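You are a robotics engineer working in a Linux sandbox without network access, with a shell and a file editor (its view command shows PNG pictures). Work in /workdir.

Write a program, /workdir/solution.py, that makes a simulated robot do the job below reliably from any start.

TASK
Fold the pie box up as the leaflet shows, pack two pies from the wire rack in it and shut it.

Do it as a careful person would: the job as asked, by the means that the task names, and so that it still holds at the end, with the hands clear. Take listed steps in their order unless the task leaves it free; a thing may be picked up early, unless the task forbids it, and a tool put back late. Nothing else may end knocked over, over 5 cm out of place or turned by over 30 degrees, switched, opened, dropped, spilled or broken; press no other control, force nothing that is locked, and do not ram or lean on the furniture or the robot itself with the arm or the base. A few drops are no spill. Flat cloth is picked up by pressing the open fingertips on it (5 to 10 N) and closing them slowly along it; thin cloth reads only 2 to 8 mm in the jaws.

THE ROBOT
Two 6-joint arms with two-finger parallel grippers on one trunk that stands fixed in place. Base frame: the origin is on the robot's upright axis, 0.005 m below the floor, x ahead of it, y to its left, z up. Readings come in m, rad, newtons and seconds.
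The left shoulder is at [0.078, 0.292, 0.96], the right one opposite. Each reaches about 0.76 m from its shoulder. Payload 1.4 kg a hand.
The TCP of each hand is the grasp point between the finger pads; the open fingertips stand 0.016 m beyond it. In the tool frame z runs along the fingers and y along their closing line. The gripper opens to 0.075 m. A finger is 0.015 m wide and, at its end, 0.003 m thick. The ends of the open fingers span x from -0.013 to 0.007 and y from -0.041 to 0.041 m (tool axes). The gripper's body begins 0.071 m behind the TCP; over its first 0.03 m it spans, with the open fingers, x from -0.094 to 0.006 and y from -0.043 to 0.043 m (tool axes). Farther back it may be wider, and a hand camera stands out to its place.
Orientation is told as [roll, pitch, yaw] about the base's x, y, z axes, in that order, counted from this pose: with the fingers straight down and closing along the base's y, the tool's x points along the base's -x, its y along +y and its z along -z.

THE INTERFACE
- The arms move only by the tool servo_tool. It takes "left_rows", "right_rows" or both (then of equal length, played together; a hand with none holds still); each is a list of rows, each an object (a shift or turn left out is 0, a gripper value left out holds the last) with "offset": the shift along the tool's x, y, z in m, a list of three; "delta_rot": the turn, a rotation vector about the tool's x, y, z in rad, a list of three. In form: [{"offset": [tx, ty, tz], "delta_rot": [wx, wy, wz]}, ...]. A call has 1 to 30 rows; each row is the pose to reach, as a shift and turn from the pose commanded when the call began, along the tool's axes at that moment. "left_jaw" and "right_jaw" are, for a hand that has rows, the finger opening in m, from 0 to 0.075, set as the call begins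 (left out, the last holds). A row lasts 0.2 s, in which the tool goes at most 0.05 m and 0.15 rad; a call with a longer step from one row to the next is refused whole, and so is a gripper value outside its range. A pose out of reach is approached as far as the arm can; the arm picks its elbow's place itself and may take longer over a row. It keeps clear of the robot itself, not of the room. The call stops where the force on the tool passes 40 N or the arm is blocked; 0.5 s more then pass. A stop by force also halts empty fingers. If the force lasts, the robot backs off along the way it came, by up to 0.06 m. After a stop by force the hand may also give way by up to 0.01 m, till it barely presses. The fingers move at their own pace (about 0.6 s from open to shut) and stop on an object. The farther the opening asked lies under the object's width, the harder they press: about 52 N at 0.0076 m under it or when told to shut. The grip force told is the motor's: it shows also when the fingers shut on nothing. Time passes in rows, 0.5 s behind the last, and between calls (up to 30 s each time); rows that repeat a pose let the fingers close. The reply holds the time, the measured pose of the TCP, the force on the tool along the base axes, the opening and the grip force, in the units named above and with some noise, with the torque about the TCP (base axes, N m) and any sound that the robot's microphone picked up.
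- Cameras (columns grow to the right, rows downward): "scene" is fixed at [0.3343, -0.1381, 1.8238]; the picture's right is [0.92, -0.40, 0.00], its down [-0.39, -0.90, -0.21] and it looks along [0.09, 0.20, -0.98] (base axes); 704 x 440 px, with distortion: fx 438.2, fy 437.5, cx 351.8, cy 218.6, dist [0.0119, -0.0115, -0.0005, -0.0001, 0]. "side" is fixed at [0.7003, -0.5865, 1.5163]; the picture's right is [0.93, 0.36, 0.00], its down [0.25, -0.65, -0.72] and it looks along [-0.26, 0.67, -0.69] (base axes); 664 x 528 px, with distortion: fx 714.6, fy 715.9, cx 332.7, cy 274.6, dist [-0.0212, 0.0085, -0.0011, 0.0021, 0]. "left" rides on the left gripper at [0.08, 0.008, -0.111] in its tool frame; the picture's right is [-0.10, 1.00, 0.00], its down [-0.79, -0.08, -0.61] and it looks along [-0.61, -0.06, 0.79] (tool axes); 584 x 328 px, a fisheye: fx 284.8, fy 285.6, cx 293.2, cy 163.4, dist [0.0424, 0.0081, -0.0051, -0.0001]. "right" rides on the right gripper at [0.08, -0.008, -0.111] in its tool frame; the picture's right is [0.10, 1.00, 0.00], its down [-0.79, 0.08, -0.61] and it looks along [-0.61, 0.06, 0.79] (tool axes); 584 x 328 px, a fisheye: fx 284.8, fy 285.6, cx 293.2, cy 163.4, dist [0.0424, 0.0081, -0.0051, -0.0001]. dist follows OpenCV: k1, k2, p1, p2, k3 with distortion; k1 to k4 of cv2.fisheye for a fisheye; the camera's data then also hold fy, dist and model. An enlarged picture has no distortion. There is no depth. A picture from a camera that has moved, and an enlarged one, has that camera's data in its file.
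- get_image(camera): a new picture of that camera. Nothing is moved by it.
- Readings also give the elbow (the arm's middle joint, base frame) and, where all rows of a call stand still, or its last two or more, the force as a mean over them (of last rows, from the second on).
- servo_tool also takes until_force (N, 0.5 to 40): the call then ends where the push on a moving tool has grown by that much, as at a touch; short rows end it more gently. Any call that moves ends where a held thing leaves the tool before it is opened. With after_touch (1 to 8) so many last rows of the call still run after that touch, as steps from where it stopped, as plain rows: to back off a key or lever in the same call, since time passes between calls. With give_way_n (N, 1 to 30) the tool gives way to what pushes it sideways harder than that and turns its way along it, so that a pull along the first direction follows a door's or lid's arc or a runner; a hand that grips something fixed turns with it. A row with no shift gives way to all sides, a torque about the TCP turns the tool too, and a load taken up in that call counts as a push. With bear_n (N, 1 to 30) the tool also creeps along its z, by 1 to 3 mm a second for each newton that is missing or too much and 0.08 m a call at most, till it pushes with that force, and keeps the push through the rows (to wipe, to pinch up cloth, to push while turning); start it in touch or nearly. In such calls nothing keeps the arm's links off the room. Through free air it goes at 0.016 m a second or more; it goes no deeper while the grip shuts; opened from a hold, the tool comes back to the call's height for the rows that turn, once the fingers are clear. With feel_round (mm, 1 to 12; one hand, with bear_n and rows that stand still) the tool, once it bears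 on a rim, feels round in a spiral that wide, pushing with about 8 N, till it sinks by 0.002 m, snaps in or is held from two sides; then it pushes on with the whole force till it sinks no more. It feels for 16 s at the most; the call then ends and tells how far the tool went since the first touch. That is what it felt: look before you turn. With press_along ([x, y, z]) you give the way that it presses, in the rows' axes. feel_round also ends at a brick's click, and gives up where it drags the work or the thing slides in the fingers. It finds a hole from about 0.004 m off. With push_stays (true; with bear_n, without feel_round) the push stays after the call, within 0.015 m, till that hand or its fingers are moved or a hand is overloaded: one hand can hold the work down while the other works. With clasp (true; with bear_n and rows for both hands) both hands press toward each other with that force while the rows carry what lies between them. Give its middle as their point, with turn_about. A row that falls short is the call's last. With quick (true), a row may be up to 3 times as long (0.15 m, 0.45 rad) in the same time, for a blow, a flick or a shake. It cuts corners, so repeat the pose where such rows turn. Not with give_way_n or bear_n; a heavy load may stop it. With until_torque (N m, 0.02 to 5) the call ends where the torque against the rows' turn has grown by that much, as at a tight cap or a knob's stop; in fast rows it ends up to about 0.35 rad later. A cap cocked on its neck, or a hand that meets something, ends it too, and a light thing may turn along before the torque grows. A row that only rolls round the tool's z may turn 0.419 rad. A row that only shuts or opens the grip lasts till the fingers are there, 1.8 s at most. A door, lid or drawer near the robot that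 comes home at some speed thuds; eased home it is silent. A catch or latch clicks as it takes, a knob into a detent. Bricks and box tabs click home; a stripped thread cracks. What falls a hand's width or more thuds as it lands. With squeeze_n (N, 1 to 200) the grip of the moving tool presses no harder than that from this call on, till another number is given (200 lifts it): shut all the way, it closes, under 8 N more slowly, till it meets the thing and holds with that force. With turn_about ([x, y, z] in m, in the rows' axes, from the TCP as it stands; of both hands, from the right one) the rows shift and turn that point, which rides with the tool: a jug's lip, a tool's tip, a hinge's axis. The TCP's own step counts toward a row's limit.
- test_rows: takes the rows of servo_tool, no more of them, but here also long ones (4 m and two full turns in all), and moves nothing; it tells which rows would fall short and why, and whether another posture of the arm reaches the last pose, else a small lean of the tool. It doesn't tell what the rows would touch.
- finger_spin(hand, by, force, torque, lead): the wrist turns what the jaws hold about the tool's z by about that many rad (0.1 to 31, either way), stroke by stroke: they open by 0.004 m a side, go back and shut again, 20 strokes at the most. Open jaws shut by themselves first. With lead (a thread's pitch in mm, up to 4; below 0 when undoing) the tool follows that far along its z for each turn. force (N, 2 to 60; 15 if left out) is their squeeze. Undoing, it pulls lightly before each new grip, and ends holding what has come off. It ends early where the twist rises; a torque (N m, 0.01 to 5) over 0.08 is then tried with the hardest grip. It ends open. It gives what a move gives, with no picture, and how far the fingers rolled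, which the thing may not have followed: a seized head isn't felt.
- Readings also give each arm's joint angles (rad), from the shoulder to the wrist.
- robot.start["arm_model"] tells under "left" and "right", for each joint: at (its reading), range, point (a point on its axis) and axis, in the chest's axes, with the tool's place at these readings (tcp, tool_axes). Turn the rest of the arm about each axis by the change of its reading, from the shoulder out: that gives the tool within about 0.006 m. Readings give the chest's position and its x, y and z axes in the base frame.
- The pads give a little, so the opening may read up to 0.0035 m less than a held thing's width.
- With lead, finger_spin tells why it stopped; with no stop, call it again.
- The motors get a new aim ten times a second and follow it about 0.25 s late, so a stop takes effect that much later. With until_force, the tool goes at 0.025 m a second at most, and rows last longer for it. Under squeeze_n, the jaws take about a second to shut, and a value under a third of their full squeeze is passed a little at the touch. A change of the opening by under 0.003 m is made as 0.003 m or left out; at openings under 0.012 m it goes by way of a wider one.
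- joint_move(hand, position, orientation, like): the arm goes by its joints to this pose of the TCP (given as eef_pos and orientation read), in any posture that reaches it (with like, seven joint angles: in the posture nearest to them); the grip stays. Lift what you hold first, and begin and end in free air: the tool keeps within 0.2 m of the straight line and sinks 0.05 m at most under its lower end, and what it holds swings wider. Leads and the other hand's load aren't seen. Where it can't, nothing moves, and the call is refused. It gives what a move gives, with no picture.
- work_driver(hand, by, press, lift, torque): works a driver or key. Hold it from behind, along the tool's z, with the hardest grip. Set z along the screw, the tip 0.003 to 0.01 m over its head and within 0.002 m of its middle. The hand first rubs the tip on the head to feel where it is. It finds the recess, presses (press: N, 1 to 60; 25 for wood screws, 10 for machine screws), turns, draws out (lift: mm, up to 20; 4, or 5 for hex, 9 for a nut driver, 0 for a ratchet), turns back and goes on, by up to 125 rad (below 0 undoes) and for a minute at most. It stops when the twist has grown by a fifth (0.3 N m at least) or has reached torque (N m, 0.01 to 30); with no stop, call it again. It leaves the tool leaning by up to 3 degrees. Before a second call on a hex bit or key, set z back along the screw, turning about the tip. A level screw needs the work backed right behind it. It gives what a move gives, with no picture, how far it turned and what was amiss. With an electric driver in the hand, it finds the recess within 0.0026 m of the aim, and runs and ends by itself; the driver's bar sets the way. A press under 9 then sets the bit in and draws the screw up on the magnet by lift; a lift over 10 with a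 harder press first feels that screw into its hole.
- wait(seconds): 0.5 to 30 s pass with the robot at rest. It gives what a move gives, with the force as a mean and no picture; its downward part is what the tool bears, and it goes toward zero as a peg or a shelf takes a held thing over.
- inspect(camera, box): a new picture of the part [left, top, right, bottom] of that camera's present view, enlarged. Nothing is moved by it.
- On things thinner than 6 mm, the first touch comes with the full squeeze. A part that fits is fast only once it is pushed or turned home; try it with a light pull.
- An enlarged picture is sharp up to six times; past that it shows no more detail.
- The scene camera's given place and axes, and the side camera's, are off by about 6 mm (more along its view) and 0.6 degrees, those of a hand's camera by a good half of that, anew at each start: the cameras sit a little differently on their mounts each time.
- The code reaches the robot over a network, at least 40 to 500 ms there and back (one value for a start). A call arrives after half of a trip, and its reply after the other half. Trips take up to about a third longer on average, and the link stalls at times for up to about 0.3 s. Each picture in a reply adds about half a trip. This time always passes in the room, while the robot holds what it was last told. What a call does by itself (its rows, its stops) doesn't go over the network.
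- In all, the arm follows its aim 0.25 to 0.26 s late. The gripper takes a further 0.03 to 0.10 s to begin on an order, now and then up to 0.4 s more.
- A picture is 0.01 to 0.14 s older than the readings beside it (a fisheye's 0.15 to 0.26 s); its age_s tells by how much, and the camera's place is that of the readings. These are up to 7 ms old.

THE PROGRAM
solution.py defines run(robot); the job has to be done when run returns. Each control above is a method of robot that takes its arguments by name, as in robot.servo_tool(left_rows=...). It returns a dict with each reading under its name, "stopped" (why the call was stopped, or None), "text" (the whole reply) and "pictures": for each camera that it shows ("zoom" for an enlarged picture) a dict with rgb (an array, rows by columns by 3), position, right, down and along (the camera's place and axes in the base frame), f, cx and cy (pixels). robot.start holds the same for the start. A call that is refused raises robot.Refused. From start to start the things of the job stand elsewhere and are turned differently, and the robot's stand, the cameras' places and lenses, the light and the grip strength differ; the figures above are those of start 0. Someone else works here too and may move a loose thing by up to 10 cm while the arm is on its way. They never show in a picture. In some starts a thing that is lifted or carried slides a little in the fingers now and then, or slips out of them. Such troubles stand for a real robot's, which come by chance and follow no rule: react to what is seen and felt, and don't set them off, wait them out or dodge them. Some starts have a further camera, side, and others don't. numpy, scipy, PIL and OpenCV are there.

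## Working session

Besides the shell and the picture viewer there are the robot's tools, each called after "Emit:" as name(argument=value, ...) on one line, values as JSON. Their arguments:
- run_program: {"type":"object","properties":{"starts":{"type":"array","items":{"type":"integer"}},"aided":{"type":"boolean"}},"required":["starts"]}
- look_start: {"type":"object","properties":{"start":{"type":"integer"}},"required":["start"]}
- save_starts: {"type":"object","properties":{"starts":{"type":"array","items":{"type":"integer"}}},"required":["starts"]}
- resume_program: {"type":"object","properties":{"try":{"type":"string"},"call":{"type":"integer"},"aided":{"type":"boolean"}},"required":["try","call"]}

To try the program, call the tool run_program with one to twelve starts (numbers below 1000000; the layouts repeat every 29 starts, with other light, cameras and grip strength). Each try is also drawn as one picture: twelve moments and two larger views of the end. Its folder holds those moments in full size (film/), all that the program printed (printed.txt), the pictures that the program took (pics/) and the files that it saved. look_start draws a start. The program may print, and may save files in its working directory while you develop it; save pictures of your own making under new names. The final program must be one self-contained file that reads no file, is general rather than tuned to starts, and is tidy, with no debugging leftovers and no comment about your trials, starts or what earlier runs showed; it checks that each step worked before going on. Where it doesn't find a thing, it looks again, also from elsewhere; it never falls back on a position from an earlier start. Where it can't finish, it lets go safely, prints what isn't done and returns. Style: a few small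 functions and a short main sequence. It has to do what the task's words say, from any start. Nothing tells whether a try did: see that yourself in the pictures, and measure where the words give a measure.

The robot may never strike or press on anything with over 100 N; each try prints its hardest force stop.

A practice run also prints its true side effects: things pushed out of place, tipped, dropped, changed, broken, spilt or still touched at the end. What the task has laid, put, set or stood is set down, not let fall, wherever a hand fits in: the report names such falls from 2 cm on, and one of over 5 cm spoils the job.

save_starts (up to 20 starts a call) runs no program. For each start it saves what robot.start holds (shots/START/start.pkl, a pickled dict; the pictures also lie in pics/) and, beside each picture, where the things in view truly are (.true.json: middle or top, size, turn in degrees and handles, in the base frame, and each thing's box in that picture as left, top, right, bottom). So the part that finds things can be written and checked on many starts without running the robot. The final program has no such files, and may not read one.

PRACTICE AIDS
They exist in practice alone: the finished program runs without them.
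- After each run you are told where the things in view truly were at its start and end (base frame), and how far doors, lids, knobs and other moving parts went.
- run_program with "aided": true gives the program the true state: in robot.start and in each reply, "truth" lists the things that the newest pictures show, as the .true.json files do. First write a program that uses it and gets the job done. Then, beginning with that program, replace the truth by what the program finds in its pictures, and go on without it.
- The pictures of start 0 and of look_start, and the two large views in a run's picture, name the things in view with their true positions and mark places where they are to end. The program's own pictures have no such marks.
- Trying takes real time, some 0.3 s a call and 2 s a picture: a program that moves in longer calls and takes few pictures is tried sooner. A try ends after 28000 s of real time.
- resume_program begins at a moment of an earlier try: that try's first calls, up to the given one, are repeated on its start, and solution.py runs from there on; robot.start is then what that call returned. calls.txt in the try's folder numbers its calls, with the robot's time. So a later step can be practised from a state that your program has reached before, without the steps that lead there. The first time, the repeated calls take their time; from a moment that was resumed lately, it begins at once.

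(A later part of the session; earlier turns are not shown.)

```bash
cd /workdir && cat s/a_geo.py s/b_arm.py s/c_cam.py s/d_box.py s/e_rig.py
```

```text
import re
from collections import namedtuple
from contextlib import suppress
from copy import copy
from itertools import product

import cv2
import numpy as np
from numpy.linalg import inv, norm
from scipy.optimize import least_squares
from scipy.spatial.distance import cdist
from scipy.spatial.transform import Rotation

HANDS = ("left", "right")
DOWN = np.diag([-1.0, 1.0, -1.0])


class Trouble(Exception):
    """A step could not be done."""


# ---------------------------------------------------------------- poses

def pose(rot=np.eye(3), at=(0, 0, 0)):
    rot, at = np.asarray(rot), np.asarray(at)
    out = np.zeros(np.broadcast_shapes(rot.shape[:-2], at.shape[:-1]) + (4, 4))
    out[..., :3, :3], out[..., :3, 3], out[..., 3, 3] = rot, at, 1
    return out


def turn(vector):
    """Rotation matrices of rotation vectors."""
    vector = np.asarray(vector, float)
    angle = norm(vector, axis=-1)[..., None, None] + 1e-12
    x, y, z = np.moveaxis(vector, -1, 0)
    skew = np.stack([0 * x, -z, y, z, 0 * x, -x, -y, x, 0 * x], -1).reshape(x.shape + (3, 3)) / angle
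    return np.eye(3) + np.sin(angle) * skew + (1 - np.cos(angle)) * skew @ skew


def rx(deg):
    return turn(np.multiply.outer(np.radians(deg), [1, 0, 0]))


def ry(deg):
    return turn(np.multiply.outer(np.radians(deg), [0, 1, 0]))


def rz(deg):
    return turn(np.multiply.outer(np.radians(deg), [0, 0, 1]))


def rotvec(rot):
    return Rotation.from_matrix(rot).as_rotvec()


def place(frame, points):
    """Points given in a frame, seen from its parent."""
    points = np.asarray(points, float)
    if points.ndim == 1:
        return frame[..., :3, :3] @ points + frame[..., :3, 3]
    return points @ np.swapaxes(frame[..., :3, :3], -1, -2) + frame[..., None, :3, 3]


def moved(frame, edges):
    """Like place, for points that each come with two directions."""
    out = (edges.reshape(-1, 3) @ np.swapaxes(frame[..., :3, :3], -1, -2)).reshape(frame.shape[:-2] + edges.shape)
    out[..., 0, :] += frame[..., None, :3, 3]
    return out


def nudge(twist):
    return pose(turn(twist[3:]), twist[:3])


def unit(vector):
    return vector / (norm(vector, axis=-1, keepdims=True) + 1e-12)


def heading(vector):
    return np.degrees(np.arctan2(vector[1], vector[0]))


def cos(deg):
    return np.cos(np.radians(deg))


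def sin(deg):
    return np.sin(np.radians(deg))


def grid(*ranges):
    return np.stack(np.meshgrid(*ranges), -1).reshape(-1, len(ranges))


def between(a, b, count):
    """So many poses, evenly from one to another."""
    part = np.linspace(0, 1, count)[:, None]
    return pose(a[:3, :3] @ turn(part * rotvec(a[:3, :3].T @ b[:3, :3])), a[:3, 3] + part * (b - a)[:3, 3])


def through(poses, step, swing):
    """Straight moves through the poses, cut into short steps."""
    out = [poses[0]]
    for a, b in zip(poses, poses[1:]):
        count = int(max(norm((b - a)[:3, 3]) / step, norm(rotvec(a[:3, :3].T @ b[:3, :3])) / swing) + 0.999) or 1
        out.extend(between(a, b, count + 1)[1:])
    return np.array(out)


# ---------------------------------------------------------------- arms

JOINTS = [0, 1, 3, 4, 5, 6]
SQUARE = np.radians([0, 0, 90, 90, 90, 0])
LAG_UP = np.array([4.0, 11.0, 6.0, 7.0, 9.5, 6.5]) * 1e-3      # how far friction holds a joint back, rad
LAG_DOWN = -np.array([4.0, 18.0, 7.0, 8.5, 9.5, 6.0]) * 1e-3
STIFFNESS = np.array([80.0, 80, 80, 10, 10, 10])              # of the joints, N m per rad
PLAY = np.array([3.0, 1.0, 0.0, 0.0, 1.2, 1.0]) * 1e-3         # gear play behind the encoders, rad
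LINK_MASS = np.array([1.47, 0.98, 0.47, 0.4, 0.6])
# Unknowns of an arm: its mount (6), joint zeros (6), sag per N m (6), link shifts (15), camera mount (6).
ERROR_MEAN = np.r_[np.zeros(12), 0, 0.8, 0.3, 7, 3, 0, np.zeros(21)] * 1e-3
ERROR_SPREAD = np.r_[[6000] * 3, [10] * 3, 1, 1, 1, 45, 35, 35, 0.01, 0.3, 0.3, 4, 4, 0.01,
                     [900] * 15, [3500] * 3, [4.5] * 3] * 1e-3
# Balls that fill a hand: centre in the tool's frame, radius, and how the ball moves with the opening.
HAND_BALLS = np.array(
    [(x, side * r * 0.6, z, r, side / 2) for side in (-1, 1)
     for z, r, row in [(-15, 7, (0, -24)), (-35, 10, (-3, -22, -41)), (-55, 13, (-5, -32, -60)),
                       (-76, 15, (-8, -40, -72))] for x in row]
    + [(x, y, -88, 20, 0) for x in (-10, -44, -78) for y in (-26, 26)]
    + [(-44, 0, -120, 42, 0), (-44, 0, -166, 42, 0), (86, 0, -119, 30, 0), (35, 0, -122, 18, 0)])


class Arm:
    """Kinematics of one arm: as its motors tell it, and as the cameras show it to be."""

    def __init__(self, hand, start):
        model, chest = start["arm_model"][hand], np.array(start["chest position"])
        self.hand = hand
        self.zero = np.array(model["at"])[JOINTS]
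        self.limits = np.array(model["range"])[JOINTS].T
        self.points = (np.array(model["point"])[JOINTS] + chest) * 1000
        self.axes = unit(np.array(model["axis"])[JOINTS])
        self.tool = pose(turn(rotvec(np.array(model["tool_axes"]).T)), (model["tcp"] + chest) * 1000)
        self.lens = inv(self.tool) @ camera_pose(start["pictures"][hand])
        self.error = ERROR_MEAN.copy()
        self.joints = self.zero.copy()      # as read
        self.goal = self.zero.copy()        # as wanted
        self.order = self.zero.copy()       # as told to the motors
        self.load = np.zeros(6)             # part of the order that makes the tool push
        self.slack = np.zeros(6)            # side of the gear play, -1 to 1
        self.jaw = start[hand + "_grip_width"] * 1000
        tool, pts, axes = self.chain(SQUARE)
        wrist = np.r_[pts[5, :2], pts[4, 2]]
        self.wrist = place(inv(tool), wrist)
        self.foot = np.r_[pts[0, :2], pts[1, 2]]
        self.lengths = norm(np.diff([self.foot, *pts[1:4], wrist], axis=0), axis=1)
        self.crook = np.arcsin(unit(pts[3] - pts[2])[2])
        self.signs = np.sign([axes[0, 2], axes[4, 0], axes[5, 2]])
        aside = pose(rz(55 if hand == "left" else -40), self.foot)
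        self.rest = self.inverse(aside @ pose(DOWN, [260, 0, 10]))

    def chain(self, joints, error=None):
        """Tool pose, joint points and joint axes."""
        frame = pose()
        if error is not None:
            frame = pose(at=self.foot) @ nudge(error[:6]) @ pose(at=-self.foot)
        spins = turn(self.axes * (joints - self.zero)[..., None])
        points, axes = [], []
        for i in range(6):
            if error is not None and i:
                frame = frame @ pose(at=error[15 + 3 * i:18 + 3 * i])
            spin = spins[..., i, :, :]
            frame = frame @ pose(spin, self.points[i] - spin @ self.points[i])
            points.append(place(frame, self.points[i]))
            axes.append(frame[..., :3, :3] @ self.axes[i])
        return frame @ self.tool, np.stack(points, -2), np.stack(axes, -2)

    def weight(self, joints):
        """Torque of the arm's own weight about each joint."""
        tool, points, axes = self.chain(joints)
        ends = np.concatenate([points, tool[..., None, :3, 3]], -2)
        middles = (ends[..., 1:-1, :] + ends[..., 2:, :]) / 2
        carried = np.triu(np.ones((6, 5)), -1) * LINK_MASS
        moments = carried @ middles - carried.sum(1)[:, None] * points
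        return (np.cross(moments, [0, 0, -9.81e-3]) * axes).sum(-1)

    def strain(self, joints, force, point):
        """How far the motors must be led for this point of the tool to push with this force."""
        tool, points, axes = self.chain(joints)
        levers = place(tool, point)[..., None, :] - points
        return (axes * np.cross(levers, force)).sum(-1) / 1000 / STIFFNESS

    def push(self, load, point):
        """The force with which this point of the tool pushes under such a lead."""
        return np.linalg.lstsq(self.strain(self.joints, np.eye(3)[:, None], point).T, load, rcond=None)[0]

    def true(self, joints, slack=0.0, error=None):
        error = self.error if error is None else error
        return self.chain(joints + error[6:12] + error[12:18] * self.weight(joints) - PLAY * slack, error)[0]

    def now(self):
        return self.true(self.joints, self.slack)

    def camera(self, joints, slack, error):
        return self.true(joints, slack, error) @ self.lens @ nudge(error[-6:])

    def inverse(self, tool):
        """Joint angles that the motors would tell for these tool poses."""
        side, upper, fore, drop = self.lengths
        wrist = place(tool, self.wrist) - self.foot
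        yaw = np.arctan2(wrist[..., 1], wrist[..., 0])
        rot = rz(-np.degrees(yaw)) @ tool[..., :3, :3] @ DOWN
        pitch = np.arctan2(rot[..., 0, 2], rot[..., 2, 2])
        roll = -np.arcsin(np.clip(rot[..., 1, 2], -1, 1))
        spin = np.arctan2(rot[..., 1, 0], rot[..., 1, 1])
        out = norm(wrist[..., :2], axis=-1) - side + drop * np.sin(pitch)
        up = wrist[..., 2] + drop * np.cos(pitch)
        stretch = (out ** 2 + up ** 2 - upper ** 2 - fore ** 2) / (2 * upper * fore)
        bend = np.arccos(np.clip(stretch, -1, 1)) - np.maximum(stretch - 1, 0)
        lean = np.arctan2(out, up) - np.arctan2(fore * np.sin(bend), upper + fore * np.cos(bend))
        elbow = bend + self.crook
        return np.stack([self.signs[0] * yaw, lean, elbow, pitch + np.pi - lean - elbow,
                         np.pi / 2 + self.signs[1] * roll, self.signs[2] * spin], -1)

    def solve(self, tool):
        """Joint readings at which the tool truly has these poses."""
        ideal = self.inverse(tool)
        joints = ideal - self.error[6:12]
        for _ in range(3):
            joints[..., 2] = np.maximum(joints[..., 2], self.crook + 0.15)
            zeroed = self.chain(joints + self.error[6:12])[0]
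            joints = self.inverse(tool @ inv(self.true(joints)) @ zeroed) - self.error[6:12]
        return joints

    def leeway(self, joints):
        """Least distance of the joints from their ends and from a straight elbow, rad."""
        ends = np.minimum(joints - self.limits[0], self.limits[1] - joints).min(-1)
        return np.minimum(ends, (joints[..., 2] - self.crook - 0.2) / 2)

    def balls(self, joints, width):
        """Centres and radii of balls that fill the hand and the arm."""
        tool, points, _ = self.chain(joints + self.error[6:12], self.error)
        spread = np.multiply.outer(width, np.outer(HAND_BALLS[:, 4], [0, 1, 0]))
        limbs = [points[..., i, :] * (1 - part) + points[..., i + 1, :] * part
                 for i, part in [(1, 0.5), (2, 0), (2, 0.3), (2, 0.55), (2, 0.8), (3, 0), (4, 0)]]
        centres = np.concatenate([place(tool, HAND_BALLS[:, :3] + spread), np.stack(limbs, -2)], -2)
        return centres, np.r_[HAND_BALLS[:, 3], [42] * 6, 58]

    def orders(self, track, load, count):
        """What to tell the motors in so many rows: each joint is led by as much as friction and load hold it back."""
        part = np.linspace(0, 1, count + 1)[1:]
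        track = np.stack([np.interp(part * len(track), range(len(track) + 1), one)
                          for one in np.vstack([self.goal, track]).T], -1)
        lead = np.clip(self.order - self.load - self.goal, LAG_DOWN, LAG_UP)
        last, leads = self.goal if self.load.any() else self.joints, []
        for joints in track:
            moved = np.abs(joints - last) > 0.0015
            lead = np.where(moved, np.where(joints > last, LAG_UP, LAG_DOWN), lead)
            last = np.where(moved, joints, last)
            leads.append(lead)
        return np.clip(track + leads + self.load + part[:, None] * (load - self.load), *(self.limits + [[0.005], [-0.005]]))

    def fits_rows(self, orders):
        tools = self.chain(np.vstack([self.order, orders]))[0]
        steps = inv(tools[:-1]) @ tools[1:]
        return norm(steps[:, :3, 3], axis=1).max() < 48 and norm(rotvec(steps[:, :3, :3]), axis=1).max() < 0.147


# ---------------------------------------------------------------- cameras

def camera_pose(picture):
    axes = np.array([picture["right"], picture["down"], picture["along"]]).T
    return pose(turn(rotvec(axes)), np.array(picture["position"]) * 1000)


def pixels(picture, points):
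    """Where points given in the camera's frame show in its picture."""
    x, y, z = np.moveaxis(points, -1, 0)
    k = picture.get("dist")
    if picture.get("model") == "fisheye":
        radius = np.hypot(x, y) + 1e-9
        angle = np.arctan2(radius, z)
        scale = angle * np.polyval([*k[::-1], 1], np.minimum(angle, 1.4) ** 2) / radius
        x, y = x * scale, y * scale
    else:
        x, y = x / np.maximum(z, 1), y / np.maximum(z, 1)
        if k is not None:
            r = np.minimum(x * x + y * y, 1.5)
            scale = np.polyval([k[4], k[1], k[0], 1], r)
            x, y = (x * scale + 2 * k[2] * x * y + k[3] * (r + 2 * x * x),
                    y * scale + 2 * k[3] * x * y + k[2] * (r + 2 * y * y))
    return np.stack([picture["cx"] + picture["f"] * x, picture["cy"] + picture.get("fy", picture["f"]) * y], -1)


def sample(image, spots):
    spots = np.clip(spots, -9999, 9999).astype(np.float32)
    return cv2.remap(image, spots[..., 0], spots[..., 1], cv2.INTER_LINEAR,
                     borderMode=cv2.BORDER_CONSTANT, borderValue=(np.nan,) * 4)


# ---------------------------------------------------------------- the box

# The blank in its own frame: x toward the front wall, z up from the middle of the card's thickness.
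Panel = namedtuple("Panel", "parent hinge outward outline")
CARD = 1.6      # half of the card's thickness


def blank():
    def band(start, end, width, end_width=None):
        return [(start, -width), (end, -(end_width or width)), (end, end_width or width), (start, width)]
    side = [(-66, 81.5), (66, 81.5), (66, 132.3), (-66, 132.3)]
    ear = [(65.7, 84.5), (124.5, 84.5), (124.5, 120.5), (104.7, 130.3), (65.7, 130.3)]
    wing = [(-240.8, 77), (-225.3, 119.8), (-173.8, 119.8), (-145, 102), (-135.9, 94.5), (-129, 85), (-127.2, 77)]
    panels = {"base": Panel(None, (0, 0), 0, band(-69, 69, 81.5)),
              "front wall": Panel("base", (69, 0), 0, band(69, 120, 82.7)),
              "wall top": Panel("front wall", (120, 0), 0, band(120, 126.5, 79)),
              "inner wall": Panel("wall top", (126.5, 0), 0, band(126.5, 173.8, 79, 76)),
              "back wall": Panel("base", (-69, 0), 180, band(-69, -120.2, 81.5)),
              "lid": Panel("back wall", (-120.2, 0), 180, band(-120.2, -248, 77)),
              "flap": Panel("lid", (-248, 0), 180, band(-248, -291, 72.3, 60.4))}
    for name, y in (("left", -1), ("right", 1)):
        panels[name + " side"] = Panel("base", (0, 81.5 * y), 90 * y, np.multiply(side, [1, y]))
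        panels[name + " wing"] = Panel("lid", (-199, 77 * y), 90 * y, np.multiply(wing, [1, y]))
        for end, x in (("front", 1), ("back", -1)):
            panels[f"{name} {end} ear"] = Panel(name + " side", (65.7 * x, 107 * y), 90 - 90 * x, np.multiply(ear, [x, y]))
    return panels


def rim(outline, spacing=7):
    """Points along an outline, and its direction at each, counterclockwise."""
< truncated lines 330-395 >
...) for x, y in PANELS[name].outline])

    def solids(self, but=()):
        return [solid(self.panel(name), [(x, y, z) for x, y in panel.outline for z in (-CARD, CARD)])
                for name, panel in PANELS.items() if name not in but]

    def edges(self):
        """Points on the cut edges, each with the edge's direction and the normal of its face."""
        parts = [moved(self.panel(name), edge) for name, edge in EDGES.items()]
        batch = np.broadcast_shapes(*(part.shape[:-3] for part in parts))
        return np.concatenate([np.broadcast_to(part, batch + part.shape[-3:]) for part in parts], -3)

    def shown(self, edges, eye):
        """Which edge points face an eye, with their face or their cut, and are hidden by no panel."""
        points, along, normals = np.moveaxis(edges, -2, 0)
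        sight = unit(eye - points)
        shown = ((sight * normals).sum(-1) > 0) | ((sight * np.cross(along, normals)).sum(-1) > 0.6)
        for inward, half in self.solids():
            near, far = place(inward, points + 4 * sight), place(inward, eye[None])
            part = near[..., 2:] / (near[..., 2:] - far[..., 2:] + 1e-9)
            shown = shown & ((part[..., 0] < 0) | (np.abs(near + part * (far - near)) > half).any(-1))
        return shown


# ---------------------------------------------------------------- moving

Aim = namedtuple("Aim", "tool point width")     # pose of a hand, its point that touches, its opening
Plan = namedtuple("Plan", "cost hand way aims centres radii")
TIP = 14.5
TOO_TIGHT = 12      # cost of a plan in which an arm would brush against something
TRUNK = solid(pose(), [(-100, -420, 0), (175, 420, 915)])
COLUMN = solid(pose(), [(-100, -90, 0), (90, 90, 915)])
BEAM = grid([-30, 45, 120], range(-390, 400, 60), [880])       # middles of balls that fill the top of the trunk
TABLE_HEIGHT = 735      # of a common table: the search for the blank begins there


def fingers(frame, at, roll, width, pitch, flip, tip=0):
    """A hand that points down a frame's z and closes along its x, then rolls about y and leans toward its camera.

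    The finger on the low side of x (tip -1), that on the high side (1) or their middle (0) ends at the given point.
    """
    point = np.array([np.clip(pitch, -5.5, 6.5) * abs(tip), tip * flip * width / 2, TIP])
    return Aim(frame @ pose(ry(-roll) @ rz(-90 * flip) @ DOWN @ ry(-pitch), at) @ pose(at=-point), point, width)


def raised(aim, height):
    return aim._replace(tool=pose(at=[0, 0, height]) @ aim.tool)


def drawn_back(aim, way):
    return aim._replace(tool=aim.tool @ pose(at=[0, 0, -way]))


class Rig:
    """The robot with its two arms, and what it knows of the table."""

    def __init__(self, robot):
        self.robot = robot
        self.arms = {hand: Arm(hand, robot.start) for hand in HANDS}
        self.mounts = {name: pose() for name in robot.start["pictures"] if name not in HANDS}      # errors of the fixed cameras
        self.box = Box(pose(at=[0, 0, TABLE_HEIGHT]))
        self.brink = self.leaflet = self.rack = None
        self.pies = []
        self.clicks = 0
        self.carrying = False
        self.adrift = False
        self.read(robot.start)

    def read(self, reply):
        self.reply = reply
        self.clicks += reply["text"].count("click")
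        for hand, arm in self.arms.items():
            joints = np.array(reply[hand + "_joint angles"])[JOINTS]
            arm.slack = np.clip(arm.slack + (joints - arm.joints) / 0.004, -1, 1)
            arm.joints, arm.jaw = joints, reply[hand + "_grip_width"] * 1000
        note(self, reply)
        return reply

    def view(self, camera, around=None):
        """A new picture; a fixed camera's can be enlarged round some points."""
        balls = [arm.balls(arm.joints, arm.jaw) for arm in self.arms.values()] + [(BEAM, [70] * len(BEAM))]
        if around is None:
            picture = self.robot.get_image(camera=camera)["pictures"][camera]
        else:
            whole = self.robot.start["pictures"][camera]
            spots = pixels(whole, place(inv(self.mounts[camera] @ camera_pose(whole)), around))
            size = np.array(whole["rgb"].shape[1::-1])
            corner = np.clip(spots.min(0), 0, size - 40)
            part = np.r_[corner, np.clip(spots.max(0), corner + 40, size)].astype(int).tolist()
            picture = self.robot.inspect(camera=camera, box=part)["pictures"]["zoom"]
        arm = self.arms.get(camera)
        where = arm.camera(arm.joints, arm.slack, arm.error) if arm else self.mounts[camera] @ camera_pose(picture)
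        return View(picture, where, *map(np.concatenate, zip(*balls)))

    def obstacles(self, but=()):
        things = {"leaflet": solid(self.leaflet @ pose(ry(15)), [(0, -215, 0), (200, 215, 300)]),
                  "rack": solid(self.rack, [(-96, -62, -20), (96, 62, 3)])}
        things.update((index, solid(pie, [(-25, -47, -7), (25, 47, 16)])) for index, pie in enumerate(self.pies)
                      if not self.box.holds(pie))
        return [block for name, block in things.items() if name not in but]

    def send(self, orders, options):
        """One call to the robot, with joint angles for both arms in each row."""
        for (hand, arm), part in zip(self.arms.items(), orders.swapaxes(0, 1)):
            if hand + "_rows" in options or (part != arm.order).any():
                options[hand + "_rows"] = [
                    {"offset": (step[:3, 3] / 1000).tolist(), "delta_rot": rotvec(step[:3, :3]).tolist()}
                    for step in inv(arm.chain(arm.order)[0]) @ arm.chain(part)[0]]
                arm.order = part[-1]
        return self.read(self.robot.servo_tool(**options))

    def play(self, tracks, loads={}, **options):
        """Run joint tracks together, in at least a row for each entry, while the loads change evenly."""
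        count = max(map(len, tracks.values()))
        for count in range(count, 400):
            leads = {hand: self.arms[hand].orders(track, loads.get(hand, 0), count) for hand, track in tracks.items()}
            if all(self.arms[hand].fits_rows(leads[hand]) for hand in tracks):
                break
        for hand, track in tracks.items():
            self.arms[hand].goal, self.arms[hand].load, options[hand + "_rows"] = track[-1], loads.get(hand, np.zeros(6)), []
        orders = np.stack([leads.get(hand, [arm.order] * count) for hand, arm in self.arms.items()], 1)
        while len(orders):
            reply = self.send(orders[:30], options)
            if not reply["stopped"] and "out of reach" not in reply["text"]:
                orders = orders[30:]
                continue
            for arm in self.arms.values():
                arm.order, self.adrift = arm.joints, True
            slip = re.search(r"row (\d+).*left the tool", reply["stopped"] or "")
            if not slip or self.carrying:
                for arm in self.arms.values():
                    arm.goal, arm.load = arm.joints, np.zeros(6)
                raise Trouble(reply["stopped"] or "a move fell short")
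            orders = orders[int(slip[1]) - 1:]       # card has only sprung off a finger: go on from there
            orders = np.concatenate([np.linspace([arm.joints for arm in self.arms.values()], orders[0], 6)[1:-1], orders])

    def track(self, hand, aims, step, swing):
        arm = self.arms[hand]
        track = arm.solve(through([arm.true(arm.goal)] + [aim.tool for aim in aims], step, swing)[1:])
        if arm.leeway(track).min() < 0:
            raise Trouble("out of reach")
        return track

    def move(self, hand, *aims, push=(0, 0, 0), jaw=None, squeeze=200, step=20, swing=0.12):
        """Go straight through the aims, pushing at the last with a force given in the box's axes."""
        track = self.track(hand, aims, step, swing)
        load = self.arms[hand].strain(track[-1], self.box.frame[:3, :3] @ push, aims[-1].point)
        options = {} if jaw is None else {hand + "_jaw": min(jaw, 75) / 1000, "squeeze_n": squeeze}
        self.play({hand: track}, {hand: load}, **options)

    def force(self, most=17, **paths):
        """Go through aims against springy card: the motors are led by as much as the card bends the arms."""
        for aims in zip(*paths.values()):
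            aims = {self.arms[hand]: aim for hand, aim in zip(paths, aims)}
            for _ in range(3):
                loads = {arm.hand: arm.load + arm.goal - arm.joints for arm in aims}
                if any(norm(arm.push(loads[arm.hand], aim.point)) > most for arm, aim in aims.items()):
                    raise Trouble("the card is jammed")
                jaws = {arm.hand + "_jaw": aim.width / 1000 for arm, aim in aims.items() if abs(aim.width - arm.jaw) > 3}
                self.play({arm.hand: self.track(arm.hand, [aim], 8, 0.07) for arm, aim in aims.items()}, loads, squeeze_n=200, **jaws)
                if all(norm((arm.now() - aim.tool)[:3, 3]) < 7 for arm, aim in aims.items()):
                    break
            rep("force", *paths, snap=True)

    def grip(self, hand, jaw, squeeze=200):
        arm = self.arms[hand]
        self.play({hand: arm.goal[None]}, {hand: arm.load}, squeeze_n=squeeze, **{hand + "_jaw": jaw / 1000})
        return arm.jaw

    def take(self, hand):
        if not 1 < self.grip(hand, 0) < 8:
            raise Trouble("the jaws did not get hold of the card")

    def wait(self, seconds):
        self.read(self.robot.wait(seconds=seconds))

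    def press(self, hand, aim, push, beside=None):
        """Set the fingertip down gently, then bear on it."""
        self.move(hand, beside or raised(aim, 10))
        self.move(hand, aim, step=3, jaw=aim.width and aim.width + 3)
        self.move(hand, aim, aim, aim, push=push)

    def let_go(self):
        """After trouble: take the push off both hands and open them a little where they are."""
        for hand, arm in self.arms.items():
            with suppress(Trouble):
                self.play({hand: np.array([arm.joints] * 4)}, squeeze_n=200, **{hand + "_jaw": min(arm.jaw + 15, 75) / 1000})

    def regain(self):
        """A stop leaves it unsure what the motors were last told; a move by the joints settles that."""
        for hand, arm in self.arms.items():
            tool = arm.chain(arm.order)[0]
            with suppress(self.robot.Refused):
                self.read(self.robot.joint_move(
                    hand=hand, position=(tool[:3, 3] / 1000).tolist(), like=np.insert(arm.order, 2, 0).tolist(),
                    orientation=Rotation.from_matrix(tool[:3, :3] @ DOWN).as_euler("xyz").tolist()))
        self.adrift = False

    def aloft(self, hand, joints):
        """The way straight up until the hand is over everything; it leans where its wrist can bend no more."""
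        arm = self.arms[hand]
        tool, (centres, radii) = arm.true(joints), arm.balls(joints, 75)
        top = max(self.box.frame[2, 3] + 50, *(self.box.corners(name)[:, 2].max() for name in PANELS))
        rise = max(top + 45 - (centres[:, 2] - radii).min(), 1)
        tools = through([tool, pose(at=[0, 0, rise]) @ tool], 20, 1)
        for _ in range(5):
            track = arm.solve(tools)
            excess = np.maximum(track[:, 3:4] - max(joints[3], arm.limits[1, 3] - 0.08), 0)
            tools[:, :3, :3] = turn(-0.7 * excess * arm.chain(track)[2][:, 3]) @ tools[:, :3, :3]
        return track[:max(1, np.argmin(np.r_[arm.leeway(track), 0] > 0.03))]

    def travel(self, goals, **jaws):
        """Take the hands up, across and down to these joint angles."""
        ups = {hand: self.aloft(hand, self.arms[hand].goal) for hand in goals}
        downs = {hand: self.aloft(hand, goals[hand])[::-1] for hand in goals}
        self.play(ups)
        if self.adrift:
            self.regain()
        count = max(int(np.abs(ups[hand][-1] - downs[hand][0]).sum() / 0.18) + 2 for hand in goals)
        self.play({hand: np.vstack([np.linspace(ups[hand][-1], downs[hand][0], count), downs[hand]]) for hand in goals},
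                  **{hand + "_jaw": jaw / 1000 for hand, jaw in jaws.items()}, **{"squeeze_n": 200} if jaws else {})

    def approach(self, **aims):
        """Bring the hands to these aims, and a hand without one out of the way."""
        self.travel({hand: arm.solve(aims[hand].tool) if hand in aims else arm.rest for hand, arm in self.arms.items()},
                    **{hand: aim.width for hand, aim in aims.items()})

    def plans(self, hand, aims_of, *choices, touching=(), boxes=(), down=0, dislike=lambda *way: 0):
        """The ways to do a move that the arm can reach, also while it is led to press down; the roomiest first."""
        arm, ways = self.arms[hand], list(product(*choices))
        aims = [aims_of(*way) for way in ways]
        tools, points, widths = (np.array(part) for part in zip(*(zip(*each) for each in aims)))
        joints = arm.solve(tools)
        led = joints + arm.strain(joints, [0, 0, -down], points[0, 0])
        (centres, radii), (ordered, _) = arm.balls(joints, widths), arm.balls(led, widths)
        table = solid(self.box.frame, [(-2000, -2000, -500), (2000, 2000, 0)])
        card = [(np.array([inward for inward, _ in each]), each[0][1]) for each in zip(*(box.solids(touching) for box in boxes or [self.box]))]
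        jumps = np.abs(np.diff(joints, axis=1, append=joints[:, -1:])).max(-1) > 2
        room = np.array([np.minimum(arm.leeway(joints) - jumps, arm.leeway(led) + 0.02) * 150 - 5,
                         np.minimum(clearance(centres, radii, [TRUNK]), clearance(ordered, radii, [TRUNK])),
                         clearance(centres, radii, card) * 2,
                         clearance(centres, radii, [table, *self.obstacles(touching)])]).min(-1)
        cost = np.exp(-room / 8).sum(0) + [dislike(*way) for way in ways]
        return [Plan(cost[i], hand, ways[i], aims[i], np.r_[centres[i], ordered[i, :1]], radii)
                for i in np.argsort(cost) if room[:2, i].min() > 0 and cost[i] < TOO_TIGHT]


def best(*options):
    """The cheapest plan, or pair of plans that keep clear of each other; an option lists the plans for one hand or for both."""
    def crowding(one, other=None):
        if other is None:
            return 0
        gaps = cdist(one.centres.reshape(-1, 3), other.centres.reshape(-1, 3))
        gap = (gaps - np.resize(one.radii, len(gaps))[:, None] - np.resize(other.radii, gaps.shape[1])).min()
        return np.exp((12 - gap) / 8) + np.exp((20 - gap) / 25)
    least, chosen = TOO_TIGHT, None
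    for first, *rest in options:
        for plans in product(first[:8], *rest):
            cost = sum(plan.cost for plan in plans)
            if cost < least and cost + crowding(*plans) < least:
                least, chosen = cost + crowding(*plans), plans
    if not chosen:
        raise Trouble("out of reach")
    rep("plan %.2f %s" % (least, [(p.hand[0], round(float(p.cost), 2), p.way) for p in chosen]), plain=True)
    return least, *chosen
```

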